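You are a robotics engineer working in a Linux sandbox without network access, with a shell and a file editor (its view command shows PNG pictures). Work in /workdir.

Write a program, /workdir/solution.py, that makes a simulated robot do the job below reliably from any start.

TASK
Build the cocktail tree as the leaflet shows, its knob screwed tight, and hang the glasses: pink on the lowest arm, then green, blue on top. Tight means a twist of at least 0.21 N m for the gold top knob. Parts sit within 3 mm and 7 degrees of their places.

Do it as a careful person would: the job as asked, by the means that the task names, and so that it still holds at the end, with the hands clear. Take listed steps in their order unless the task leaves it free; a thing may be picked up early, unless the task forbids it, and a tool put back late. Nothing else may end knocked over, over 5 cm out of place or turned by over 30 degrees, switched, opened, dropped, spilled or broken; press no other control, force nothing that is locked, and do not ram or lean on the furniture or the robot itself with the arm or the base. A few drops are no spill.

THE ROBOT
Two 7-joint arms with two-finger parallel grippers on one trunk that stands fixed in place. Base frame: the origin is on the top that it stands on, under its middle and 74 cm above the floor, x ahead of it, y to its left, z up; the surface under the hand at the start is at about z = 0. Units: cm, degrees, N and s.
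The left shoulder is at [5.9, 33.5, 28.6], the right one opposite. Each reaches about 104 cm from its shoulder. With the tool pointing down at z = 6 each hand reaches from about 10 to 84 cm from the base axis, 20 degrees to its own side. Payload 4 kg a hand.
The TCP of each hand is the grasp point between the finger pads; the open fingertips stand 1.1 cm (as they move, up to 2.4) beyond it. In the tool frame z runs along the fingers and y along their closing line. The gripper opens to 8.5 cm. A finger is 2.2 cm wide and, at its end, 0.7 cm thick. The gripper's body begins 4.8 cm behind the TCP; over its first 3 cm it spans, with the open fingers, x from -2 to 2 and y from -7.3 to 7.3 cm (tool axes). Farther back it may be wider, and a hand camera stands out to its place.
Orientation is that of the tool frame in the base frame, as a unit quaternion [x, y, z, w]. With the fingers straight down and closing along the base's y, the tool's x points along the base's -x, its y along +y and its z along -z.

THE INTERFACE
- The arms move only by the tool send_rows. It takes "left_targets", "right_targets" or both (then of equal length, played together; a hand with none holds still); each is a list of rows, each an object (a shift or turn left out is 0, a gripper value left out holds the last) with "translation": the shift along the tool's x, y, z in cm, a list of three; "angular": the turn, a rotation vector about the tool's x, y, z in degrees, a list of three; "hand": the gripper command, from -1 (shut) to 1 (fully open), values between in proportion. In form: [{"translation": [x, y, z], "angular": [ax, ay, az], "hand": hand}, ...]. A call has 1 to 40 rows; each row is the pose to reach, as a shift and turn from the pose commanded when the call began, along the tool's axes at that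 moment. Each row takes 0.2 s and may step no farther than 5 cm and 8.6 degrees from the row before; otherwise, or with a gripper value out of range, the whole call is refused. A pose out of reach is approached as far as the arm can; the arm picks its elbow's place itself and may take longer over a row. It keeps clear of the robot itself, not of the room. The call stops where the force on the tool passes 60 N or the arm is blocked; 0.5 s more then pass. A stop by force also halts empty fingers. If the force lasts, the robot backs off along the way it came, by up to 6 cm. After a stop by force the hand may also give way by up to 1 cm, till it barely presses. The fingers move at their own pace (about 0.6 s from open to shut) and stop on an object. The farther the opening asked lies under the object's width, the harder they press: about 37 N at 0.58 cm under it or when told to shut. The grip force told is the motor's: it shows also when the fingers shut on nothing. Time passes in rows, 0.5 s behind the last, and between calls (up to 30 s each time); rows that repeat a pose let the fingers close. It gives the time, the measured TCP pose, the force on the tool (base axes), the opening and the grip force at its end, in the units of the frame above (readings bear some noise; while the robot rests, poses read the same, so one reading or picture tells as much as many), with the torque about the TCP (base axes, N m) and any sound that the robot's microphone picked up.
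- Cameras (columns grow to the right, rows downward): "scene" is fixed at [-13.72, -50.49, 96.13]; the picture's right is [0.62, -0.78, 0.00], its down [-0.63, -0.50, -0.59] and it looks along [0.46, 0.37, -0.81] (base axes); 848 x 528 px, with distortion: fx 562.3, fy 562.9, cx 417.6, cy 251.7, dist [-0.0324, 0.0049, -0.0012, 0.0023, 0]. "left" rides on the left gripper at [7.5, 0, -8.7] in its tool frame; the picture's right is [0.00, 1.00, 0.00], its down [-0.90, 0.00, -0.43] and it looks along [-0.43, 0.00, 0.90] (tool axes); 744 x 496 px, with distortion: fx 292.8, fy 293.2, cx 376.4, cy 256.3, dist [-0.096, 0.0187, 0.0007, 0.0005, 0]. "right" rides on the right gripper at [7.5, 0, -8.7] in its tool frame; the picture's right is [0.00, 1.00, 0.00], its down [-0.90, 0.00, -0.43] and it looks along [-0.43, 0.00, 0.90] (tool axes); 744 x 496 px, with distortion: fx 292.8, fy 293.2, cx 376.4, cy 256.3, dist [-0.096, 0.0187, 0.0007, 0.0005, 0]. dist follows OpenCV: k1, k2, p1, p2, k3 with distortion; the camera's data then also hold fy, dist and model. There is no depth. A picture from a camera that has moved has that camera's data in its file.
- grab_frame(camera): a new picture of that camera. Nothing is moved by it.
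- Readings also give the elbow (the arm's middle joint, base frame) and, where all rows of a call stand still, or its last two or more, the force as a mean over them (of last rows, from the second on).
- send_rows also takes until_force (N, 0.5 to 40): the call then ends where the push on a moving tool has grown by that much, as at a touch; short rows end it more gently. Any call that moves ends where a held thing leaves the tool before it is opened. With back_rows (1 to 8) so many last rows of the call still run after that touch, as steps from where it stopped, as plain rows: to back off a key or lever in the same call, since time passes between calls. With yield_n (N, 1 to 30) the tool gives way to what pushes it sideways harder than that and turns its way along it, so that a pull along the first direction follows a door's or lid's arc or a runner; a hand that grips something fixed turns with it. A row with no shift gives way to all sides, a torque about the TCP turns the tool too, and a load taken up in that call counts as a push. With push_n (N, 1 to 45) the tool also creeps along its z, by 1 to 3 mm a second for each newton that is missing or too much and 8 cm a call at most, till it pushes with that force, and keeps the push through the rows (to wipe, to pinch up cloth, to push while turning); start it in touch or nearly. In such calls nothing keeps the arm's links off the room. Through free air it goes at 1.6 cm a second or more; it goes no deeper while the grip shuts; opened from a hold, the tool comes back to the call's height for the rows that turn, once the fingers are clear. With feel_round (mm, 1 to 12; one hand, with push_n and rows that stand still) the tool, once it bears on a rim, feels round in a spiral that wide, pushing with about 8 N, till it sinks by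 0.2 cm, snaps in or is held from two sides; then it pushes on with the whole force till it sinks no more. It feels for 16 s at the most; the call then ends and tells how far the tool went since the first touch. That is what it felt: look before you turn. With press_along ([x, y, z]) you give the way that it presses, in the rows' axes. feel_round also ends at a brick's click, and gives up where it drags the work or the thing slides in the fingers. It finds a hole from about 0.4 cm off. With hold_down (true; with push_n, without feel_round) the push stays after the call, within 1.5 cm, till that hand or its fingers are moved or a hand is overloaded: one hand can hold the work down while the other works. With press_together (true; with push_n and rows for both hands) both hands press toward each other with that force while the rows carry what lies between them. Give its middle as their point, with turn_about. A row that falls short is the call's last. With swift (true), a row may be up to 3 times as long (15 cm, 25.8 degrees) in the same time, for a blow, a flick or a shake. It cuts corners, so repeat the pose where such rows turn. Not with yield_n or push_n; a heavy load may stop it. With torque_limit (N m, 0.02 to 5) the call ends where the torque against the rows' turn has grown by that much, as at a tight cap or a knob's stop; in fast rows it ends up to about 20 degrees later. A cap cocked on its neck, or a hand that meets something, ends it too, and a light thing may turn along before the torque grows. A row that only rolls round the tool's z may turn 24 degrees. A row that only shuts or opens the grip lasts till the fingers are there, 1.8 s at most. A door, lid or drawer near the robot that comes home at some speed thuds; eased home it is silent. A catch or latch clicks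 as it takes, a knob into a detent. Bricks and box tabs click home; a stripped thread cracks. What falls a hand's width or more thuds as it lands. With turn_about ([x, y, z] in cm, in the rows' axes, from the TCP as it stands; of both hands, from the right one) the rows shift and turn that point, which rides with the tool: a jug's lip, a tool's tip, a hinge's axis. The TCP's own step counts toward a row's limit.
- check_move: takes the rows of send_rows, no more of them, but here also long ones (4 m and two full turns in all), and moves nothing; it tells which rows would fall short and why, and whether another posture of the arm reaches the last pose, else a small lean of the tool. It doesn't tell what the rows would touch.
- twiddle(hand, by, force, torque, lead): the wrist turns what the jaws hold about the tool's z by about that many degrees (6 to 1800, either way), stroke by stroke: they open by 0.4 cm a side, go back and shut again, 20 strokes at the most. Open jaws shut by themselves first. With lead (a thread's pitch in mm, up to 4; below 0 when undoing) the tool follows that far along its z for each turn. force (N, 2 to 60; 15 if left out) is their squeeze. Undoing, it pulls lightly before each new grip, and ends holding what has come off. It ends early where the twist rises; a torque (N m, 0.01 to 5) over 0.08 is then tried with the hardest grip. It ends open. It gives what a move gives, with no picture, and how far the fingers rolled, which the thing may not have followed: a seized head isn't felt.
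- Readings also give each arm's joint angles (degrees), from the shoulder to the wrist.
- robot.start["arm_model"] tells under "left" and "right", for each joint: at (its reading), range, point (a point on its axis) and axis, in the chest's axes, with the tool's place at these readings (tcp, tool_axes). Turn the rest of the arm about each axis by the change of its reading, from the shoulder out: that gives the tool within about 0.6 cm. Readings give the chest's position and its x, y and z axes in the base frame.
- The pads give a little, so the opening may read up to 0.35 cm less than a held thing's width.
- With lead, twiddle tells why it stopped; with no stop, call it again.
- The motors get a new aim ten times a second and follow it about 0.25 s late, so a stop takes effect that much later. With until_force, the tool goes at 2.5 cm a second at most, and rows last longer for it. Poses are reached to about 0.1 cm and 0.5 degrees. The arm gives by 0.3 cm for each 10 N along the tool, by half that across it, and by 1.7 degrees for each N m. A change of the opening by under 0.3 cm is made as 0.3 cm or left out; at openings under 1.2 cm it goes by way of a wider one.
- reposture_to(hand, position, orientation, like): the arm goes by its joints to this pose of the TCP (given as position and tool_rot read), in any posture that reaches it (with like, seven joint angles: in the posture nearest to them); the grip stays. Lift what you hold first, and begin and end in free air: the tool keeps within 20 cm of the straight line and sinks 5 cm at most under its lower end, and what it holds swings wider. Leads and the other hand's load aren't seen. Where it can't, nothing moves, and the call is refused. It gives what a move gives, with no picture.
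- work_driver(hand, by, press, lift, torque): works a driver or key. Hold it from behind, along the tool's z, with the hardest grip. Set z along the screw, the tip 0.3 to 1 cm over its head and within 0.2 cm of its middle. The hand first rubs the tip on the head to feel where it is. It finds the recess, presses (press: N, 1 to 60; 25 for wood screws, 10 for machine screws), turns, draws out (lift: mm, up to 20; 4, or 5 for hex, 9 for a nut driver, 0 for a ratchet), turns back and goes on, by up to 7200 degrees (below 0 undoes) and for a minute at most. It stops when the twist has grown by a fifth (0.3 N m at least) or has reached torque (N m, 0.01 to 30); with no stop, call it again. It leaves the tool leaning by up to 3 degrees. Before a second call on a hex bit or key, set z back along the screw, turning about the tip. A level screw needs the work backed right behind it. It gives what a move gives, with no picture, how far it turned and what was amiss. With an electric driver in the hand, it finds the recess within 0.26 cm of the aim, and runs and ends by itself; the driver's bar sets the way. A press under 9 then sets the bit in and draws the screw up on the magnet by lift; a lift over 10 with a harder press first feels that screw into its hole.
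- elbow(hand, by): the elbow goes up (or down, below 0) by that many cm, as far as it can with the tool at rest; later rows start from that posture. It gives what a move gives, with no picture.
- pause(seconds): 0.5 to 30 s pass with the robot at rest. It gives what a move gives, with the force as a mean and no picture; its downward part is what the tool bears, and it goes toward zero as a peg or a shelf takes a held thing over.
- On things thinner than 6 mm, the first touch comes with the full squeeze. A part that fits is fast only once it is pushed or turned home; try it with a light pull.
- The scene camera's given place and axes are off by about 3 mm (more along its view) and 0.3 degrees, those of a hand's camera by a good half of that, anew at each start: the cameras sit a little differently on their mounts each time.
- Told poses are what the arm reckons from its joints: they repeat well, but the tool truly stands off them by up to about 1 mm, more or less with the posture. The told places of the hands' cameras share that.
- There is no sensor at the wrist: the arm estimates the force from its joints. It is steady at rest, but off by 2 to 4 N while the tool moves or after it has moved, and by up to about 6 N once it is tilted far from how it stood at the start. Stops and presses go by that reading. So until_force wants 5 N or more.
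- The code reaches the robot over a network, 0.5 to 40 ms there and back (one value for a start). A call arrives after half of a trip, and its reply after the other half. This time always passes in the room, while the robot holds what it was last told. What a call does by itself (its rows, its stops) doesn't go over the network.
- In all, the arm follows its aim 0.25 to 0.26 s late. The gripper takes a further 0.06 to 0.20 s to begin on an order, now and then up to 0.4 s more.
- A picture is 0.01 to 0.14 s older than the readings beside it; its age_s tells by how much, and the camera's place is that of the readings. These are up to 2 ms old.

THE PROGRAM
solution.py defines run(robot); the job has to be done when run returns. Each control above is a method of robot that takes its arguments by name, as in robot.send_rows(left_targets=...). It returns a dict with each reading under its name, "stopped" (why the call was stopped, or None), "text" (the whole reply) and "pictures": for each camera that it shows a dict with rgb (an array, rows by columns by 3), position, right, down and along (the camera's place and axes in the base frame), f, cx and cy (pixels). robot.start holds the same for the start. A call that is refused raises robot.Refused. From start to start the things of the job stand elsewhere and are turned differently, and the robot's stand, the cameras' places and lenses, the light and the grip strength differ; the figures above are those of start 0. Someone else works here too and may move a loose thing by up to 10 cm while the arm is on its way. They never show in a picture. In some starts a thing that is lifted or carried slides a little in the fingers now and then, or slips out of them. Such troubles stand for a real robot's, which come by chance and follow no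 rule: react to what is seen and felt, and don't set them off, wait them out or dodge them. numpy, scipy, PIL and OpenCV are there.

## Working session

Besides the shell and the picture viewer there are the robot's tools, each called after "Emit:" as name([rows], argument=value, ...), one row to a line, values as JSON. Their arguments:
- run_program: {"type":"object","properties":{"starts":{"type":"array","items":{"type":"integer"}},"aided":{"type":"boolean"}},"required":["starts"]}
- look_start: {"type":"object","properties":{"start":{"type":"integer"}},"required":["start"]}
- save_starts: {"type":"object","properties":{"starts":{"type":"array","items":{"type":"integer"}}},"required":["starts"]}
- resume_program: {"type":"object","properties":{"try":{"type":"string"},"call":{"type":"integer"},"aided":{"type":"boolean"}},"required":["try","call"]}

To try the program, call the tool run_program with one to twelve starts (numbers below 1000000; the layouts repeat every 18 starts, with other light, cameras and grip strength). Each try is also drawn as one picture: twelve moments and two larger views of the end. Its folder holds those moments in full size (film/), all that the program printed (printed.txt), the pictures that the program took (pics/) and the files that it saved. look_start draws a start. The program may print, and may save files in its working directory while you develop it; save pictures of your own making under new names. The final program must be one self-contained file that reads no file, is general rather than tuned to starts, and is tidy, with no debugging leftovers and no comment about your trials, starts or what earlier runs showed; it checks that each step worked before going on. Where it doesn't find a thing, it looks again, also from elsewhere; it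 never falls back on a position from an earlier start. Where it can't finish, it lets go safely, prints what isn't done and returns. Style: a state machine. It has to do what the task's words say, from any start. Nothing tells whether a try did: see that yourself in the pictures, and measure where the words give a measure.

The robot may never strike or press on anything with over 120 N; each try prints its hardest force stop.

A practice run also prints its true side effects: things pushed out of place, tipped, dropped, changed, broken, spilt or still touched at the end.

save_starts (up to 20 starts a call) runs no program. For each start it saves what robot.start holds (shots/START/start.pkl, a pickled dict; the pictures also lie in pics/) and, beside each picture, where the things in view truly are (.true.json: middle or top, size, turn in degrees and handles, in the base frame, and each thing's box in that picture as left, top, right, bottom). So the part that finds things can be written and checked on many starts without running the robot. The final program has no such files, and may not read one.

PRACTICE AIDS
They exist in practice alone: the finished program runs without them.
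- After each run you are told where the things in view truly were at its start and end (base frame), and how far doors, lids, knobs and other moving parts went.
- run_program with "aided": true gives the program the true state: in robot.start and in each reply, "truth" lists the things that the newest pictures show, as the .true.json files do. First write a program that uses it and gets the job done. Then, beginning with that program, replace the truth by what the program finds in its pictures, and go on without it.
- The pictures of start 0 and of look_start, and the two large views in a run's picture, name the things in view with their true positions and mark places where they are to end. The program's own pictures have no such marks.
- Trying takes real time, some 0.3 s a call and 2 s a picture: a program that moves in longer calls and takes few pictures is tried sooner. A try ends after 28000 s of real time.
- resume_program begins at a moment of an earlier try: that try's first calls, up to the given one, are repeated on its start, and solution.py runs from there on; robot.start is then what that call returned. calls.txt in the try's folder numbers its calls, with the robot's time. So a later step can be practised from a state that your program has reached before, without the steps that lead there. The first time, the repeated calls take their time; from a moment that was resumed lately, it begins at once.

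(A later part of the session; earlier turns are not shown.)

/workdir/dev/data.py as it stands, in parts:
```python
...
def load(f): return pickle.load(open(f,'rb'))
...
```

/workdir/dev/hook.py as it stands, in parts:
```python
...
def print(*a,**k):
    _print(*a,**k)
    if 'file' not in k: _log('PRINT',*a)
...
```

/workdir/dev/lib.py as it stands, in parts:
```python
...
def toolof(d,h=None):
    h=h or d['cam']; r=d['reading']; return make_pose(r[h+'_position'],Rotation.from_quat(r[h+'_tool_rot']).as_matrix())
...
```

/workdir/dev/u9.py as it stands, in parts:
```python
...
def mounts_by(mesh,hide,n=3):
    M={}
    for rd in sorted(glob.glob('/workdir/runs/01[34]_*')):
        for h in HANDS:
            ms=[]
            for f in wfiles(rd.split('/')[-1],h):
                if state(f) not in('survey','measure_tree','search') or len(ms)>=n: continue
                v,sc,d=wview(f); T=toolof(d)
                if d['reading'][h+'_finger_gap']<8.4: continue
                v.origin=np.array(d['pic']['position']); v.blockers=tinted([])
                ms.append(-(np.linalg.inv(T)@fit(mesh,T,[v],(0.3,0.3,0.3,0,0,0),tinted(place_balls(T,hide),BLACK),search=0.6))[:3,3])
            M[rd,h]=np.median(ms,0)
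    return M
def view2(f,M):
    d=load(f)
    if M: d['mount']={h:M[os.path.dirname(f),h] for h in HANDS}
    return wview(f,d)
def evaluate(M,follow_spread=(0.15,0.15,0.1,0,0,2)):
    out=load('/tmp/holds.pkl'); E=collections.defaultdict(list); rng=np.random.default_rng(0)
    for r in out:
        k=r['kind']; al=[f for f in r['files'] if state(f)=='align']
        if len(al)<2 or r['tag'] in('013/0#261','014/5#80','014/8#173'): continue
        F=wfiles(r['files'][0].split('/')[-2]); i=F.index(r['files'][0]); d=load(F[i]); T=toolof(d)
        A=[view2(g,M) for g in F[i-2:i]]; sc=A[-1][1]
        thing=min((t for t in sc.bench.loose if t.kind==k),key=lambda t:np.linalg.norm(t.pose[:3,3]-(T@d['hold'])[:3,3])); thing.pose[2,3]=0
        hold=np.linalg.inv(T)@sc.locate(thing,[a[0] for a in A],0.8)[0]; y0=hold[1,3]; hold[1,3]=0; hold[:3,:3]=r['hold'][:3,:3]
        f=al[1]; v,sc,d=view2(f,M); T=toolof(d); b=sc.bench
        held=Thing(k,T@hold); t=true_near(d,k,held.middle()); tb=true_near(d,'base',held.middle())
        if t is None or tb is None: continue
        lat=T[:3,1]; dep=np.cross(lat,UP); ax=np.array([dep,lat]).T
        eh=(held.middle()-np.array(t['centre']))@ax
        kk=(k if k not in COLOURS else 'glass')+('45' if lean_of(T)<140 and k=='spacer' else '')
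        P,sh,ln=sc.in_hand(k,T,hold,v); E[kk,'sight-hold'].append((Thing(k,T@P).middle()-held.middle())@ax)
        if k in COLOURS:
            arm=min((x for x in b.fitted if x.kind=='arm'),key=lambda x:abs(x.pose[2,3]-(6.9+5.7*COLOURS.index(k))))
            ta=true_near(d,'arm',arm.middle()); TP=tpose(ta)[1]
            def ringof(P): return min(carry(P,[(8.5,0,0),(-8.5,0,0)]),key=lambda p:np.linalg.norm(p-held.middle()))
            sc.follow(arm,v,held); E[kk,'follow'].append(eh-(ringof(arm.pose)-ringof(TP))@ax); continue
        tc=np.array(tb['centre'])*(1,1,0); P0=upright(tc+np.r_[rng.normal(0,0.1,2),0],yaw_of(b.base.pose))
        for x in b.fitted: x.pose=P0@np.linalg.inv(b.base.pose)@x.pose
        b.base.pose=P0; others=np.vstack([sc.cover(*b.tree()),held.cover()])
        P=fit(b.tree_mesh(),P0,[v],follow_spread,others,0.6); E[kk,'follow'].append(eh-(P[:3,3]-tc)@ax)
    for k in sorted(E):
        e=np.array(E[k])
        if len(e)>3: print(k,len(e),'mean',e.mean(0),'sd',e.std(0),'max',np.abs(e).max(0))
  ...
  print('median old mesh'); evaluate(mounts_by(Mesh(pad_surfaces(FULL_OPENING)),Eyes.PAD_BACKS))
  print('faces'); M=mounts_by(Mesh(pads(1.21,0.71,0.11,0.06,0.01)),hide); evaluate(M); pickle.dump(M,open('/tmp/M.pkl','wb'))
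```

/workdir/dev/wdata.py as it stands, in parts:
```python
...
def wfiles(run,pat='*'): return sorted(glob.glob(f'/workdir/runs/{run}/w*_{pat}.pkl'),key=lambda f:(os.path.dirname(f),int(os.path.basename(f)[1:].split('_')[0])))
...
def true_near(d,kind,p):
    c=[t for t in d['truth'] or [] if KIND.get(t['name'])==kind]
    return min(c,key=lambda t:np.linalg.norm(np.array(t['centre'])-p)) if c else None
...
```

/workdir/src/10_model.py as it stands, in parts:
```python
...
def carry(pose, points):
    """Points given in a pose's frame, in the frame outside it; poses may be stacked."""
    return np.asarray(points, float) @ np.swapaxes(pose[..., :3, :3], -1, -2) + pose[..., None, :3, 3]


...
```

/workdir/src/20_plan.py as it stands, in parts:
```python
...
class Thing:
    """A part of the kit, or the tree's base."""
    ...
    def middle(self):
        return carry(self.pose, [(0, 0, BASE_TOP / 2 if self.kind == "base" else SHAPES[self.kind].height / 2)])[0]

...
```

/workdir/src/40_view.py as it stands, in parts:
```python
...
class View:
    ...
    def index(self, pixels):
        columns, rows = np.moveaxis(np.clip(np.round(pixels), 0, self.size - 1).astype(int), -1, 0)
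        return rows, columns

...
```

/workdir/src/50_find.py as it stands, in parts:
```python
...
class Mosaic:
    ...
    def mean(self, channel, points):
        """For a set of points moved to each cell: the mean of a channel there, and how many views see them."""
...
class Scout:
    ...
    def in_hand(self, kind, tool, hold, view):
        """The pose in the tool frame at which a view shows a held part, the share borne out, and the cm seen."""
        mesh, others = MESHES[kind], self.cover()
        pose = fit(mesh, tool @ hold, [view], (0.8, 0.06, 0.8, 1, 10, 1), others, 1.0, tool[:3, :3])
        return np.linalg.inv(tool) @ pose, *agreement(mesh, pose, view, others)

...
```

View /workdir/pics/a.png

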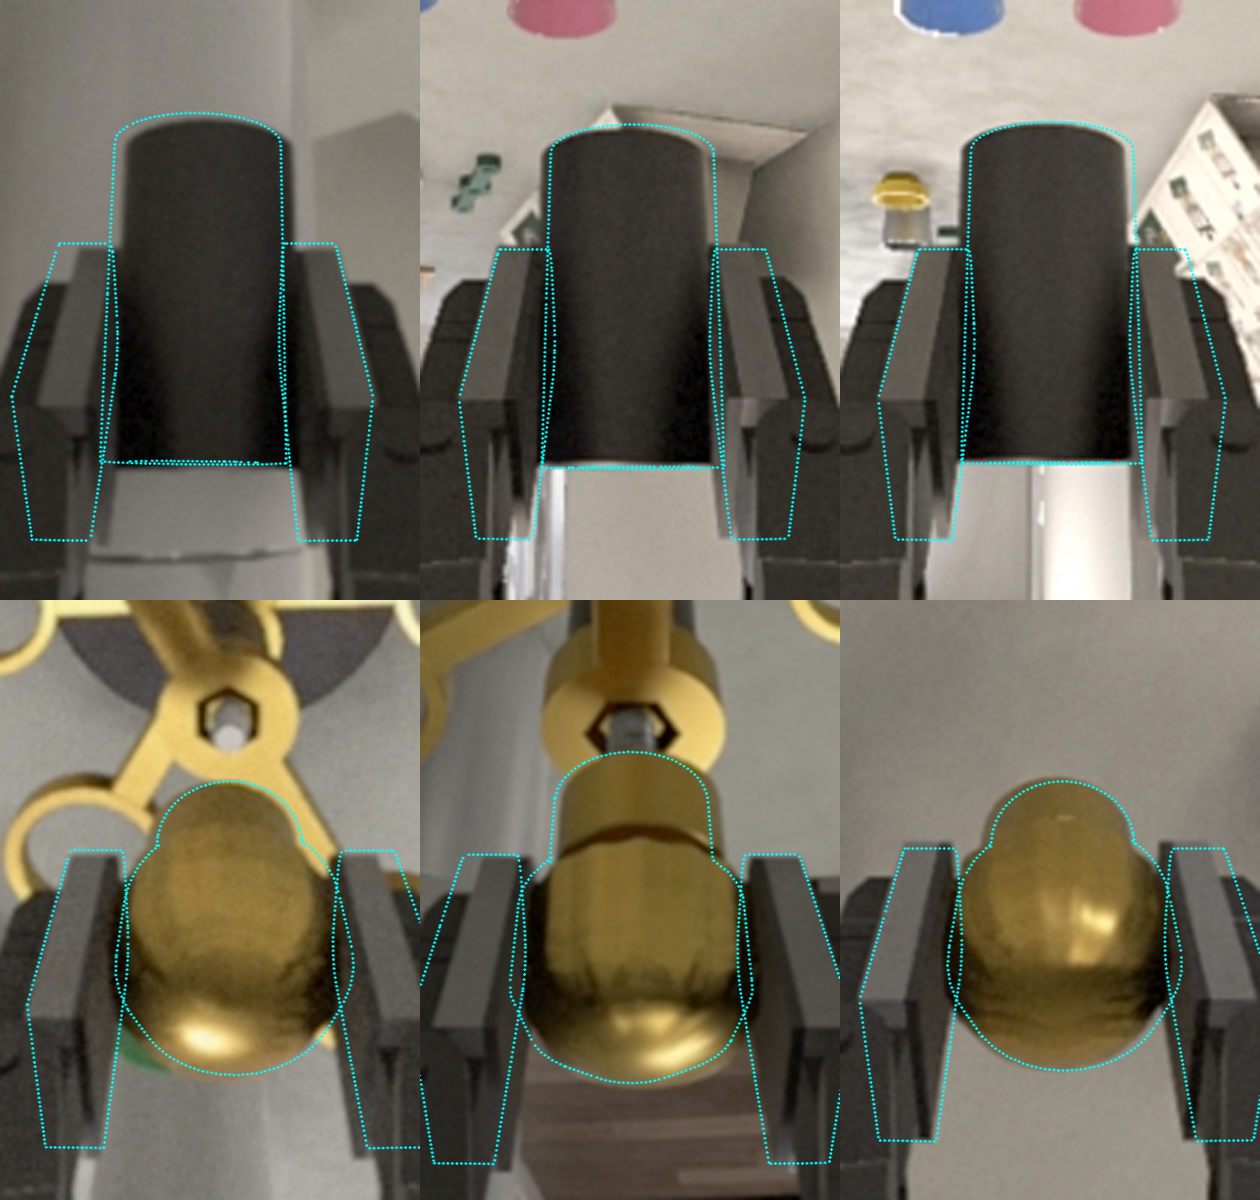

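```bash
cd /workdir/dev && cat > u11.py <<'EOF'
exec(open('u9.py').read().split("def evaluate(")[0])
M=load('/tmp/M.pkl'); out=load('/tmp/holds.pkl'); R=collections.defaultdict(list); L=[]
for r in out:
    k=r['kind']
    if k=='arm': continue
    F=wfiles(r['files'][0].split('/')[-2]); i=F.index(r['files'][0]); d=load(F[i-1]); T=toolof(load(F[i])); t=true_near(d,k,T[:3,3])
    before=carry(np.linalg.inv(T),[t['centre']])[0][1] if t else np.nan
    ys=[]
    for f in r['files'][:4]:
        v,sc,d=view2(f,M); T=toolof(d); t=true_near(d,k,T[:3,3])
        if t is None: continue
        P,sh,ln=sc.in_hand(k,T,r['hold'],v); ys.append((Thing(k,P).middle()[1],carry(np.linalg.inv(T),[t['centre']])[0][1]))
    if len(ys)>1: R[r['tag'].split('#')[0],d['cam']].append((*np.mean(ys[:2],0),before)); L.append((*np.mean(ys[:2],0),before,r['old'][1,3]))
for k in R: print(*k,len(R[k]),np.nanmean(R[k],0),mounts.get(('/workdir/runs/'+k[0].replace('/','_start'),k[1]),np.zeros(6))[[1,3,5]],M['/workdir/runs/'+k[0].replace('/','_start'),k[1]][1].round(2))
L=np.array(L); L=L[~np.isnan(L).any(1)]; print(np.corrcoef(L.T),L.std(0))
EOF
time python3 u11.py
```

```text
013/0 right 8 [ 0.05 -0.01 -0.06] [-0.02 -0.05 -0.05] 0.06
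013/0 left 2 [ 0.09 -0.04 -0.1 ] [-0.09 -0.14 -0.05] 0.05
013/1 left 1 [-0.11  0.15  0.21] [0. 0. 0.] 0.08
013/2 right 4 [-0.06  0.04  0.13] [-0.15 -0.25 -0.18] -0.17
013/2 left 8 [-0.05 -0.04  0.01] [ 0.09  0.16 -0.07] 0.03
014/1 left 9 [-0.07  0.04  0.16] [ 0.16 -0.38 -0.13] 0.08
014/1 right 3 [ 0.03 -0.02 -0.03] [-0.07 -0.    0.14] -0.07
014/10 right 8 [ 0.06  0.   -0.05] [ 0.05 -0.07 -0.28] 0.14
014/10 left 3 [ 0.01 -0.01  0.01] [-0.01  0.01 -0.07] -0.01
014/11 right 6 [-0.07 -0.04  0.03] [-0.11  0.15  0.24] -0.22
014/3 left 2 [ 0.01 -0.02 -0.1 ] [-0.11 -0.02 -0.02] -0.05
014/3 right 2 [0.04 0.02 0.02] [0.15 0.   0.09] 0.17
014/4 right 1 [-0.04  0.03 -0.03] [0. 0. 0.] -0.03
014/4 left 1 [-0.04 -0.03  0.11] [-0.19 -0.06  0.06] -0.21
014/5 left 13 [-0.02  0.02  0.08] [-0.07  0.09 -0.14] -0.06
014/5 right 3 [-0.05  0.01  0.05] [ 0.06 -0.08 -0.16] 0.07
014/6 right 6 [ 0.06 -0.05 -0.16] [0.2  0.18 0.31] 0.23
014/6 left 1 [ 0.05 -0.   -0.1 ] [-0.12 -0.08  0.25] -0.07
014/7 left 9 [ 0.09  0.03 -0.03] [ 0.14 -0.03 -0.2 ] 0.23
014/7 right 5 [ 0.08  0.02 -0.08] [-0.1  -0.02 -0.08] -0.04
014/8 left 2 [ 0.03 -0.02 -0.01] [0. 0. 0.] 0.08
014/8 right 3 [-0.03  0.01  0.1 ] [-0.05 -0.02  0.02] -0.06
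014/9 right 10 [ 0.08  0.   -0.08] [-0.16  0.12  0.02] -0.11
014/9 left 2 [ 0.06  0.01 -0.03] [-0.08 -0.06  0.26] -0.05
[[ 1.   -0.13 -0.72  0.13]
 [-0.13  1.    0.55 -0.04]
 [-0.72  0.55  1.   -0.11]
 [ 0.13 -0.04 -0.11  1.  ]] [0.07 0.05 0.11 0.  ]
real	0m20.623s
user	0m18.541s
sys	0m2.349s
```

```bash
cd /workdir && wc -l src/*.py dev/hook.py && cat src/10_model.py src/15_looks.py
```

```text
  267 src/10_model.py
  116 src/15_looks.py
  251 src/20_plan.py
   98 src/30_motion.py
  215 src/35_bench.py
  171 src/40_view.py
   37 src/45_eyes.py
  286 src/50_find.py
  320 src/60_job.py
   62 dev/hook.py
 1823 total
"""Builds the cocktail tree: spacer, arm, spacer, arm, spacer, arm, knob, then the glasses.

Lengths are in cm and angles in degrees. A pose is a 4 x 4 matrix in the base frame. A part's own
frame has its origin in the middle of its underside, z up, and x along a tree arm.
"""
from dataclasses import dataclass, field

import cv2
import numpy as np
from scipy import ndimage
from scipy.spatial.transform import Rotation

# ---------------------------------------------------------------- the kit

BASE_RADIUS, BASE_TOP = 7.47, 2.4
POST_RADIUS, POST_SHOULDER, STUD_FOOT, STUD_TOP, STUD_RADIUS = 0.808, 18.9, 19.5, 20.7, 0.4
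SPACER_RADIUS, SPACER_HEIGHT = 1.23, 4.5
ARM_HEIGHT, BAR_HALF_WIDTH, HUB_RADIUS = 1.2, 0.58, 1.55
RING_DISTANCE, RING_RADIUS, RING_BORE = 8.5, 2.67, 2.2
KNOB_RADIUS, KNOB_HEIGHT, THREAD_LENGTH = 1.58, 4.3, 0.74
GLASS_RADIUS, GLASS_HEIGHT, GLASS_SHOULDER = 2.9, 6.6, 2.8
LEVEL_HEIGHT, LEVEL_TURN = SPACER_HEIGHT + ARM_HEIGHT, 60.0
LEAFLET_WIDTH, LEAFLET_DEPTH, LEAFLET_HEIGHT = 42.0, 19.3, 26.5
LEAFLET_SLOPE = 0.577   # of its face: back for each cm up
THREAD_PITCH, TIGHT_TORQUE = 1.25, 0.35     # mm, and N m with a margin over the 0.21 asked
COLOURS = ("pink", "green", "blue")
KIT = {"spacer": 3, "arm": 3, "knob": 1, "pink": 2, "green": 2, "blue": 2}
HANDS = ("left", "right")
FULL_OPENING = 8.52
CAMERA_PLACE = np.array([7.5, 0.0, -8.7])   # in the tool frame
UP = np.array([0.0, 0.0, 1.0])


@dataclass(frozen=True)
class Shape:
    """How a kind of part is held, and the room that it takes."""
    radius: float
    height: float
    width: float        # between the pads
    opening: float      # of the fingers, before and after the hold
    pad_depth: float    # from the fingertips back to the grip point
    grips: list         # (x, z, tilt), best first: the grip point in the part's frame, and the tool's tilt
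    balls: list         # (x, y, z, radius) that cover the part
    lying: tuple = ()   # when it lies on its side: the height of its middle, and the lean of its axis


def polygon(sides):
    """A regular outline of radius 1 with a side facing x."""
    angles = (np.arange(sides) + 0.5) * 2 * np.pi / sides
    return np.stack([np.cos(angles), np.sin(angles)], 1)


GLASS = Shape(GLASS_RADIUS, GLASS_HEIGHT, width=5.7, opening=8.0, pad_depth=1.4, lying=(2.5, 83),
              grips=[(0, 6.1, tilt) for tilt in (-30, -15, -45, 0, 20, 42)],
              balls=[(0, 0, 1.5, 2.1), (0, 0, 3.8, 2.7)] + [(x, y, 5.7, 1.3) for x, y in 1.8 * polygon(8)])
SHAPES = {
    "spacer": Shape(SPACER_RADIUS, SPACER_HEIGHT, width=2.45, opening=4.6, pad_depth=1.2, lying=(SPACER_RADIUS, 90),
                    grips=[(0, 2.8, tilt) for tilt in (-45, -55, -25, 0, 25, 45)],
                    balls=[(0, 0, 1.0, 1.45), (0, 0, 2.25, 1.3), (0, 0, 3.5, 1.45)]),
    "arm": Shape(RING_DISTANCE + RING_RADIUS, ARM_HEIGHT, width=1.2, opening=3.4, pad_depth=0.3,
                 grips=[(4, 0.75, tilt) for tilt in (-20, -32, -8, 10, 35)] + [(-4, 0.75, tilt) for tilt in (0, 20, 40)],
                 balls=[(x, 0, 0.6, 0.9) for x in np.arange(-6, 6.1, 1.5)]
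                 + [(end * RING_DISTANCE + x, y, 0.6, 0.8) for end in (-1, 1) for x, y in 2.2 * polygon(10)]),
    "knob": Shape(KNOB_RADIUS, KNOB_HEIGHT, width=3.12, opening=5.4, pad_depth=1.2, lying=(KNOB_RADIUS, 90),
                  grips=[(0, 2.7, tilt) for tilt in (0, -20, 20, -42, 42)],
                  balls=[(0, 0, 1.1, 1.5), (0, 0, 2.7, 1.8)]),
    **dict.fromkeys(COLOURS, GLASS),
}


# ---------------------------------------------------------------- poses

def unit(v):
    v = np.asarray(v, float)
    return v / np.maximum(np.linalg.norm(v, axis=-1, keepdims=True), 1e-9)


def make_pose(position=(0, 0, 0), turn=(0, 0, 0)):
    """A pose from a position and a rotation vector or matrix."""
    pose = np.eye(4)
    turn = np.asarray(turn, float)
    pose[:3, :3] = turn if turn.ndim == 2 else Rotation.from_rotvec(turn, degrees=True).as_matrix()
    pose[:3, 3] = position
    return pose


def upright(position, yaw=0.0):
    return make_pose(position, (0, 0, yaw))


def shifted(pose, by):
    pose = np.array(pose)
    pose[..., :3, 3] += by
    return pose


def carry(pose, points):
    """Points given in a pose's frame, in the frame outside it; poses may be stacked."""
    return np.asarray(points, float) @ np.swapaxes(pose[..., :3, :3], -1, -2) + pose[..., None, :3, 3]


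def apart(first, second):
    """How far two poses lie apart, in cm and in degrees."""
    return np.linalg.norm(first[:3, 3] - second[:3, 3]), np.linalg.norm(turn_of(np.linalg.inv(first) @ second))


def turn_of(pose):
    return Rotation.from_matrix(pose[..., :3, :3]).as_rotvec(degrees=True)


def yaw_of(pose):
    return np.degrees(np.arctan2(pose[1, 0], pose[0, 0]))


def lean_of(pose):
    return np.degrees(np.arccos(np.clip(pose[2, 2], -1, 1)))


def heading(yaw):
    return np.array([np.cos(np.radians(yaw)), np.sin(np.radians(yaw)), 0.0])


def wrap(angle, period=360.0):
    return (angle + period / 2) % period - period / 2


def tool_pose(position, camera_side, tilt):
    """The tool pointing down, its camera toward the yaw camera_side, then tilted; below 0 the camera goes down."""
    down = upright(position, camera_side) @ make_pose(turn=(180, 0, 0))
    return down @ make_pose(turn=(0, tilt, 0))


# ---------------------------------------------------------------- the robot's build

def fingertip(opening):
    """How far the fingertips stand beyond the TCP: they swing forward as they shut."""
    return min(2.4, np.sqrt(5.715 ** 2 - (opening / 2 - 0.5) ** 2) - 3.2)


def hand_balls(opening):
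    """Balls (x, y, z, radius) in the tool frame that cover the gripper, its camera and the wrist."""
    tip, half = fingertip(opening), opening / 2
    knuckle = np.array([half + 2.1, tip - 5.0])
    crank = np.array([6.2, -6.6 - 0.2 * opening])
    quarter = [(0.65, half + 0.4, tip - 0.45, 0.45)]
    quarter += [(0.4, half + 0.75, tip - back, 0.75) for back in (1.4, 2.5, 3.6)]
    quarter += [(0.8, *(knuckle + share * (crank - knuckle)), 1.1) for share in (0, 0.5, 1)]
    quarter += [(0.8, half + 0.6, tip - 4.8, 1.0), (0.8, half / 2 + 1.2, tip / 2 - 6.2, 1.1)]
    balls = [(sx * x, sy * y, z, r) for x, y, z, r in quarter for sx in (-1, 1) for sy in (-1, 1)]
    balls += [(0, y, -6.7, 2.0) for y in (-1.2, 1.2)] + [(0, y, -8.6, 2.1) for y in (-2.4, 2.4)]
    balls += [(0, 0, z, 4.0) for z in (-11.7, -14.5, -17.5, -21)]
    balls += [(-4.2, y, z, 1.5) for y in (-0.8, 0.8) for z in (-8.9, -11)]
    balls += [(8.1, 0, -9.7, 2.1), (5.3, 0, -11, 1.2)] + [(5.6, y, -15, 2.5) for y in (-2.8, 0, 2.8)]
    return np.array(balls)


def place_balls(pose, balls):
    balls = np.asarray(balls, float)
    centres = carry(pose, balls[:, :3])
    return np.concatenate([centres, np.broadcast_to(balls[:, 3:], centres.shape[:-1] + (1,))], -1)


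def joint_turns(axis, angles):
    """Stacked rotation matrices about one axis."""
    return Rotation.from_rotvec(np.outer(angles, axis), degrees=True).as_matrix()


class Kinematics:
    """One arm's joints, from the model that the robot tells."""
    # (from, to, share of the way, radius) between shoulder 0, elbow 1, wrist 2 and TCP 3
    LINK_BALLS = np.array([(0, 1, 0.3, 6.5), (0, 1, 0.47, 6.3), (0, 1, 0.65, 6.0), (0, 1, 0.82, 6.5),
                           (0, 1, 1.0, 7.0), (1, 2, 0.22, 6.3), (1, 2, 0.44, 5.4), (1, 2, 0.64, 5.0),
                           (1, 2, 0.82, 5.4), (1, 2, 1.0, 6.0), (2, 3, 0.18, 5.0)])

    def __init__(self, start, hand):
        model = start["arm_model"][hand]
        back = make_pose(start["chest position"], np.array(start["chest axes"]).T)
        self.axes, self.points = [], []
        for axis, point, angle in zip(unit(model["axis"]), np.array(model["point"]), model["at"]):
            self.axes.append(back[:3, :3] @ axis)
            self.points.append(carry(back, [point])[0])
            back = back @ make_pose(point, -angle * axis) @ make_pose(-point)
        self.tool = back @ make_pose(model["tcp"], Rotation.from_matrix(np.array(model["tool_axes"]).T).as_matrix())
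        self.low, self.high = np.array(model["range"]).T
        self.signs = np.sign([axis[1 if joint % 2 else 2] for joint, axis in enumerate(self.axes)])
        self.shoulder = np.array([*self.points[0][:2], self.points[1][2]])
        self.lengths = np.diff([self.points[1][2], self.points[3][2], self.points[5][2], self.tool[2, 3]])

    def forward(self, joints):
        """Tool poses, joint points and joint axes for stacked joint angles."""
        joints = np.atleast_2d(joints)
        frame = np.tile(np.eye(4), (len(joints), 1, 1))
        points, axes = [], []
        for axis, point, angles in zip(self.axes, self.points, joints.T):
            points.append(frame[:, :3, :3] @ point + frame[:, :3, 3])
            axes.append(frame[:, :3, :3] @ axis)
            step = np.tile(np.eye(4), (len(joints), 1, 1))
            step[:, :3, :3] = joint_turns(axis, angles)
            step[:, :3, 3] = point - step[:, :3, :3] @ point
            frame = frame @ step
        return frame @ self.tool, np.stack(points, 1), np.stack(axes, 1)

    def link_balls(self, joints):
        """Balls that cover the upper arm and the forearm, and the tool poses."""
        tools, points, _ = self.forward(joints)
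        corners = np.concatenate([points[:, [1, 3, 5]], tools[:, None, :3, 3]], 1)
        first, second = (corners[:, self.LINK_BALLS[:, k].astype(int)] for k in (0, 1))
        centres = first + self.LINK_BALLS[:, 2:3] * (second - first)
        radii = np.broadcast_to(self.LINK_BALLS[:, 3:], centres.shape[:-1] + (1,))
        return np.concatenate([centres, radii], -1), tools

    def follow(self, joints, poses, rounds=3):
        """The joint angles that reach the poses by the least change, and whether they do."""
        joints = np.array(joints, float)
        for left in range(rounds, -1, -1):
            tools, points, axes = self.forward(joints)
            miss = np.hstack([(poses[:, :3, 3] - tools[:, :3, 3]) / 30,
                              np.radians(turn_of(poses[:, :3, :3] @ np.swapaxes(tools[:, :3, :3], 1, 2)))])
            if not left:
                return joints, np.linalg.norm(miss, axis=1) < 0.004
            rates = np.concatenate([np.cross(axes, tools[:, None, :3, 3] - points) / 30, axes], 2)
            square = np.swapaxes(rates, 1, 2) @ rates + 1e-4 * np.eye(6)
            joints += np.degrees(rates @ np.linalg.solve(square, miss[..., None]))[..., 0]

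    def room(self, joints):
        """Degrees left to the nearest end of a joint's range."""
        return np.minimum(joints - self.low, self.high - joints).min(-1)

    def postures(self, poses, swivels=(0, -22, 22, -48, 48)):
        """Joint angles for tool poses: (index of the pose, elbow swivel from straight up, angles)."""
        upper, fore, hand = self.lengths
        index = np.repeat(np.arange(len(poses)), len(swivels))
        swivel = np.tile(np.array(swivels, float), len(poses))
        span = poses[index, :3, 3] - hand * poses[index, :3, 2] - self.shoulder
        length = np.linalg.norm(span, axis=1)
        near = (length < upper + fore - 1.0) & (length > 24.5)
        if not near.any():
            return index[near], swivel[near], np.zeros((0, 7))
        index, swivel, span, length = index[near], swivel[near], span[near], length[near, None]
        along = span / length
        rise = unit(UP - along * along[:, 2:])
        foot = (upper ** 2 - fore ** 2 + length ** 2) / (2 * length)
        angle = np.radians(swivel)[:, None]
        elbow = foot * along + np.sqrt(upper ** 2 - foot ** 2) * (np.cos(angle) * rise + np.sin(angle) * np.cross(rise, along))

        def aim(frame, direction, side):
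            x, y, z = np.einsum("nji,nj->in", frame, unit(direction))
            swing, bend = np.degrees([np.arctan2(side * y, side * x), side * np.arccos(np.clip(z, -1, 1))])
            return [swing, bend], frame @ joint_turns(UP, swing) @ joint_turns((0, 1, 0), bend)

        found = []
        for shoulder_side in (1, -1):
            first, frame = aim(np.tile(np.eye(3), (len(index), 1, 1)), elbow, shoulder_side)
            second, frame = aim(frame, span - elbow, 1)
            for wrist_side in (1, -1):
                third, last = aim(frame, poses[index, :3, 2], wrist_side)
                roll = np.swapaxes(last, 1, 2) @ poses[index, :3, :3] @ self.tool[:3, :3].T
                found.append(np.stack(first + second + third + [np.degrees(np.arctan2(roll[:, 1, 0], roll[:, 0, 0]))], 1))
        joints = np.vstack(found) * self.signs
        index, swivel = np.tile(index, 4), np.tile(swivel, 4)
        keep = (self.room(joints) > 0) & (np.abs(joints[:, 2]) < 110) & (np.abs(joints[:, 4]) < 125)
        if not keep.any():
            return index[keep], swivel[keep], joints[keep]
        joints, reached = self.follow(joints[keep], poses[index[keep]])
        return index[keep][reached], swivel[keep][reached], joints[reached]


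# ---------------------------------------------------------------- how things look

def solid(*profile):
    """Closes a profile of (radius, height) over the axis."""
    return [(0, profile[0][1]), *profile, (0, profile[-1][1])]


def tube(bore, radius, height):
    return [(bore, 0), (radius, 0), (radius, height), (bore, height)]


def sweep(colour, outline, profile, pose=np.eye(4)):
    """A closed surface as a grid of corners: an outline, scaled along a profile of (scale, height)."""
    ends = np.array(profile + profile[:1], float)
    levels = np.vstack([np.linspace(first, second, int(np.linalg.norm(second - first) / 2.6) + 1, endpoint=False)
                        for first, second in zip(ends, ends[1:])])
    flat = levels[:, None, :1] * outline
    return colour, carry(pose, np.concatenate([flat, np.broadcast_to(levels[:, None, 1:], flat[..., :1].shape)], -1))


def glass_surfaces(colour):
    return [sweep(colour, polygon(32), solid((1.63, 0), (1.95, GLASS_SHOULDER - 0.1), (2.5, GLASS_SHOULDER),
                                             (GLASS_RADIUS, GLASS_HEIGHT)))]


def pad_surfaces(opening):
    """The two finger pads, in the tool frame."""
    bend = np.radians(np.linspace(0, 90, 5))
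    corner = np.stack([0.5 + 0.6 * np.cos(bend), 0.6 * np.sin(bend) - 0.6], 1)
    outline = np.vstack([(1.1, -3.7), (1.1, -2.1), corner, corner[::-1] * (-1, 1), (-1.1, -2.1), (-1.1, -3.7)])
    return [sweep("black", outline + (0, 1.8), solid((1, 0), (1, 0.7)), make_pose((0, y, fingertip(opening) - 1.8), (90, 0, 0)))
            for y in (opening / 2 + 0.7, -opening / 2)]


BAR_OUTLINE = polygon(4) * np.sqrt(2) * (ARM_HEIGHT / 2, BAR_HALF_WIDTH)
SURFACES = {
    "base": [sweep("black", polygon(64), solid((BASE_RADIUS, 0), (BASE_RADIUS, BASE_TOP - 0.08), (BASE_RADIUS - 0.08, BASE_TOP))),
             sweep("gold", polygon(6), solid((POST_RADIUS, BASE_TOP), (POST_RADIUS, POST_SHOULDER), (0.55, STUD_FOOT))),
             sweep("steel", polygon(16), solid((STUD_RADIUS, STUD_FOOT), (STUD_RADIUS, STUD_TOP)))],
    "spacer": [sweep("black", polygon(32), tube(0.87, SPACER_RADIUS, SPACER_HEIGHT))],
    "arm": [sweep("gold", polygon(24), solid((HUB_RADIUS, 0), (HUB_RADIUS, ARM_HEIGHT)))]
    + [sweep("gold", polygon(32), tube(RING_BORE, RING_RADIUS, ARM_HEIGHT), upright((end * RING_DISTANCE, 0, 0)))
       for end in (-1, 1)]
    + [sweep("gold", BAR_OUTLINE, solid((1, 1.3), (1, 6.1)), make_pose((0, 0, ARM_HEIGHT / 2), (0, 90 * end, 0)))
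       for end in (-1, 1)],
    "knob": [sweep("gold", polygon(32), solid((1.2, 0), (1.2, 1.1), (1.08, 1.3), (KNOB_RADIUS, 2.0), (KNOB_RADIUS, 3.3),
                                              (1.3, 3.85), (0.7, 4.2), (0.1, KNOB_HEIGHT)))],
    **{colour: glass_surfaces(colour) for colour in COLOURS},
}
TINTS = ("black", "gold", *COLOURS)
BLACK, GOLD, NO_TINT = 0, 1, -1
OUTLINE_STEP = 1.5      # pixels


def tinted(balls, tint=NO_TINT):
    balls = np.asarray(balls, float).reshape(-1, 4)
    return np.hstack([balls, np.full((len(balls), 1), tint)])


class Mesh:
    """The quads of some surfaces, and the edges between them."""

    def __init__(self, surfaces):
        quads, tints, edges, sides = [], [], [], []
        for colour, grid in surfaces:
            around = np.roll(grid, -1, 1)
            number = len(tints) + np.arange(grid[..., 0].size).reshape(grid.shape[:2])
            quads.append(np.stack([grid, around, np.roll(around, -1, 0), np.roll(grid, -1, 0)], 2).reshape(-1, 4, 3))
            edges += [quads[-1][:, [0, 1]], quads[-1][:, [3, 0]]]
            sides += [np.stack([number, np.roll(number, 1, axis)], -1).reshape(-1, 2) for axis in (0, 1)]
            tints += [TINTS.index(colour) if colour in TINTS else NO_TINT] * number.size
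        self.quads, self.tints, self.edges, self.sides = np.vstack(quads), np.array(tints), np.vstack(edges), np.vstack(sides)
        self.middles = self.quads.mean(1)
        self.pivot = (self.middles.min(0) + self.middles.max(0)) / 2
        self.normals = np.cross(self.quads[:, 2] - self.quads[:, 0], self.quads[:, 3] - self.quads[:, 1])

    def paint(self, view, pose):
        """A picture of the number of the nearest quad, -1 where there is none; and which quads face the camera."""
        rays = self.middles - carry(np.linalg.inv(pose), [view.origin])
        facing = (rays * self.normals).sum(1) < 0
        order = np.flatnonzero(facing)
        order = order[np.argsort(-np.linalg.norm(rays[order], axis=1))]
        pixels = view.project(carry(pose, self.quads[order]))
        sane = (np.abs(pixels) < 2000).all((1, 2))
        numbers = np.full(view.rgb.shape[:2], -1, np.int32)
        for number, corners in zip(order[sane].tolist(), np.round(pixels[sane] * 16).astype(np.int32)):
            cv2.fillConvexPoly(numbers, corners, number, shift=4)
        return numbers, facing

    def outline(self, view, pose):
        """Points (own frame) along the visible outline, with their outward normals in the picture and their tints."""
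        numbers, facing = self.paint(view, pose)
        front = facing[self.sides]
        rim = front[:, 0] != front[:, 1]
        edges = np.where(front[rim, :1, None], self.edges[rim], self.edges[rim, ::-1])
        ends = view.project(carry(pose, edges))
        run = ends[:, 1] - ends[:, 0]
        lengths = np.where(view.shows(ends).any(1), np.minimum(np.linalg.norm(run, axis=1), 200), 0)
        reached = np.concatenate([[0], np.cumsum(lengths)])
        marks = np.arange(0.5, reached[-1], OUTLINE_STEP)
        which = np.searchsorted(reached, marks) - 1
        share = ((marks - reached[which]) / lengths[which])[:, None]
        points = edges[which, 0] + share * (edges[which, 1] - edges[which, 0])
        normals, tints = unit(run[which] @ [[0, 1], [-1, 0]]), self.tints[self.sides[rim][which, 0]]

        beside = view.project(carry(pose, points)) + 1.7 * normals
        behind = numbers[view.index(beside)]
        eye = carry(np.linalg.inv(pose), [view.origin])
        farther = np.linalg.norm(self.middles[behind] - eye, axis=1) > np.linalg.norm(points - eye, axis=1) + 1
        seen = view.shows(beside) & (tints != NO_TINT) & ((behind < 0) | (farther & (self.tints[behind] != tints)))
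        return points[seen], normals[seen], tints[seen]


MESHES = {kind: Mesh(surfaces) for kind, surfaces in SURFACES.items()}
```

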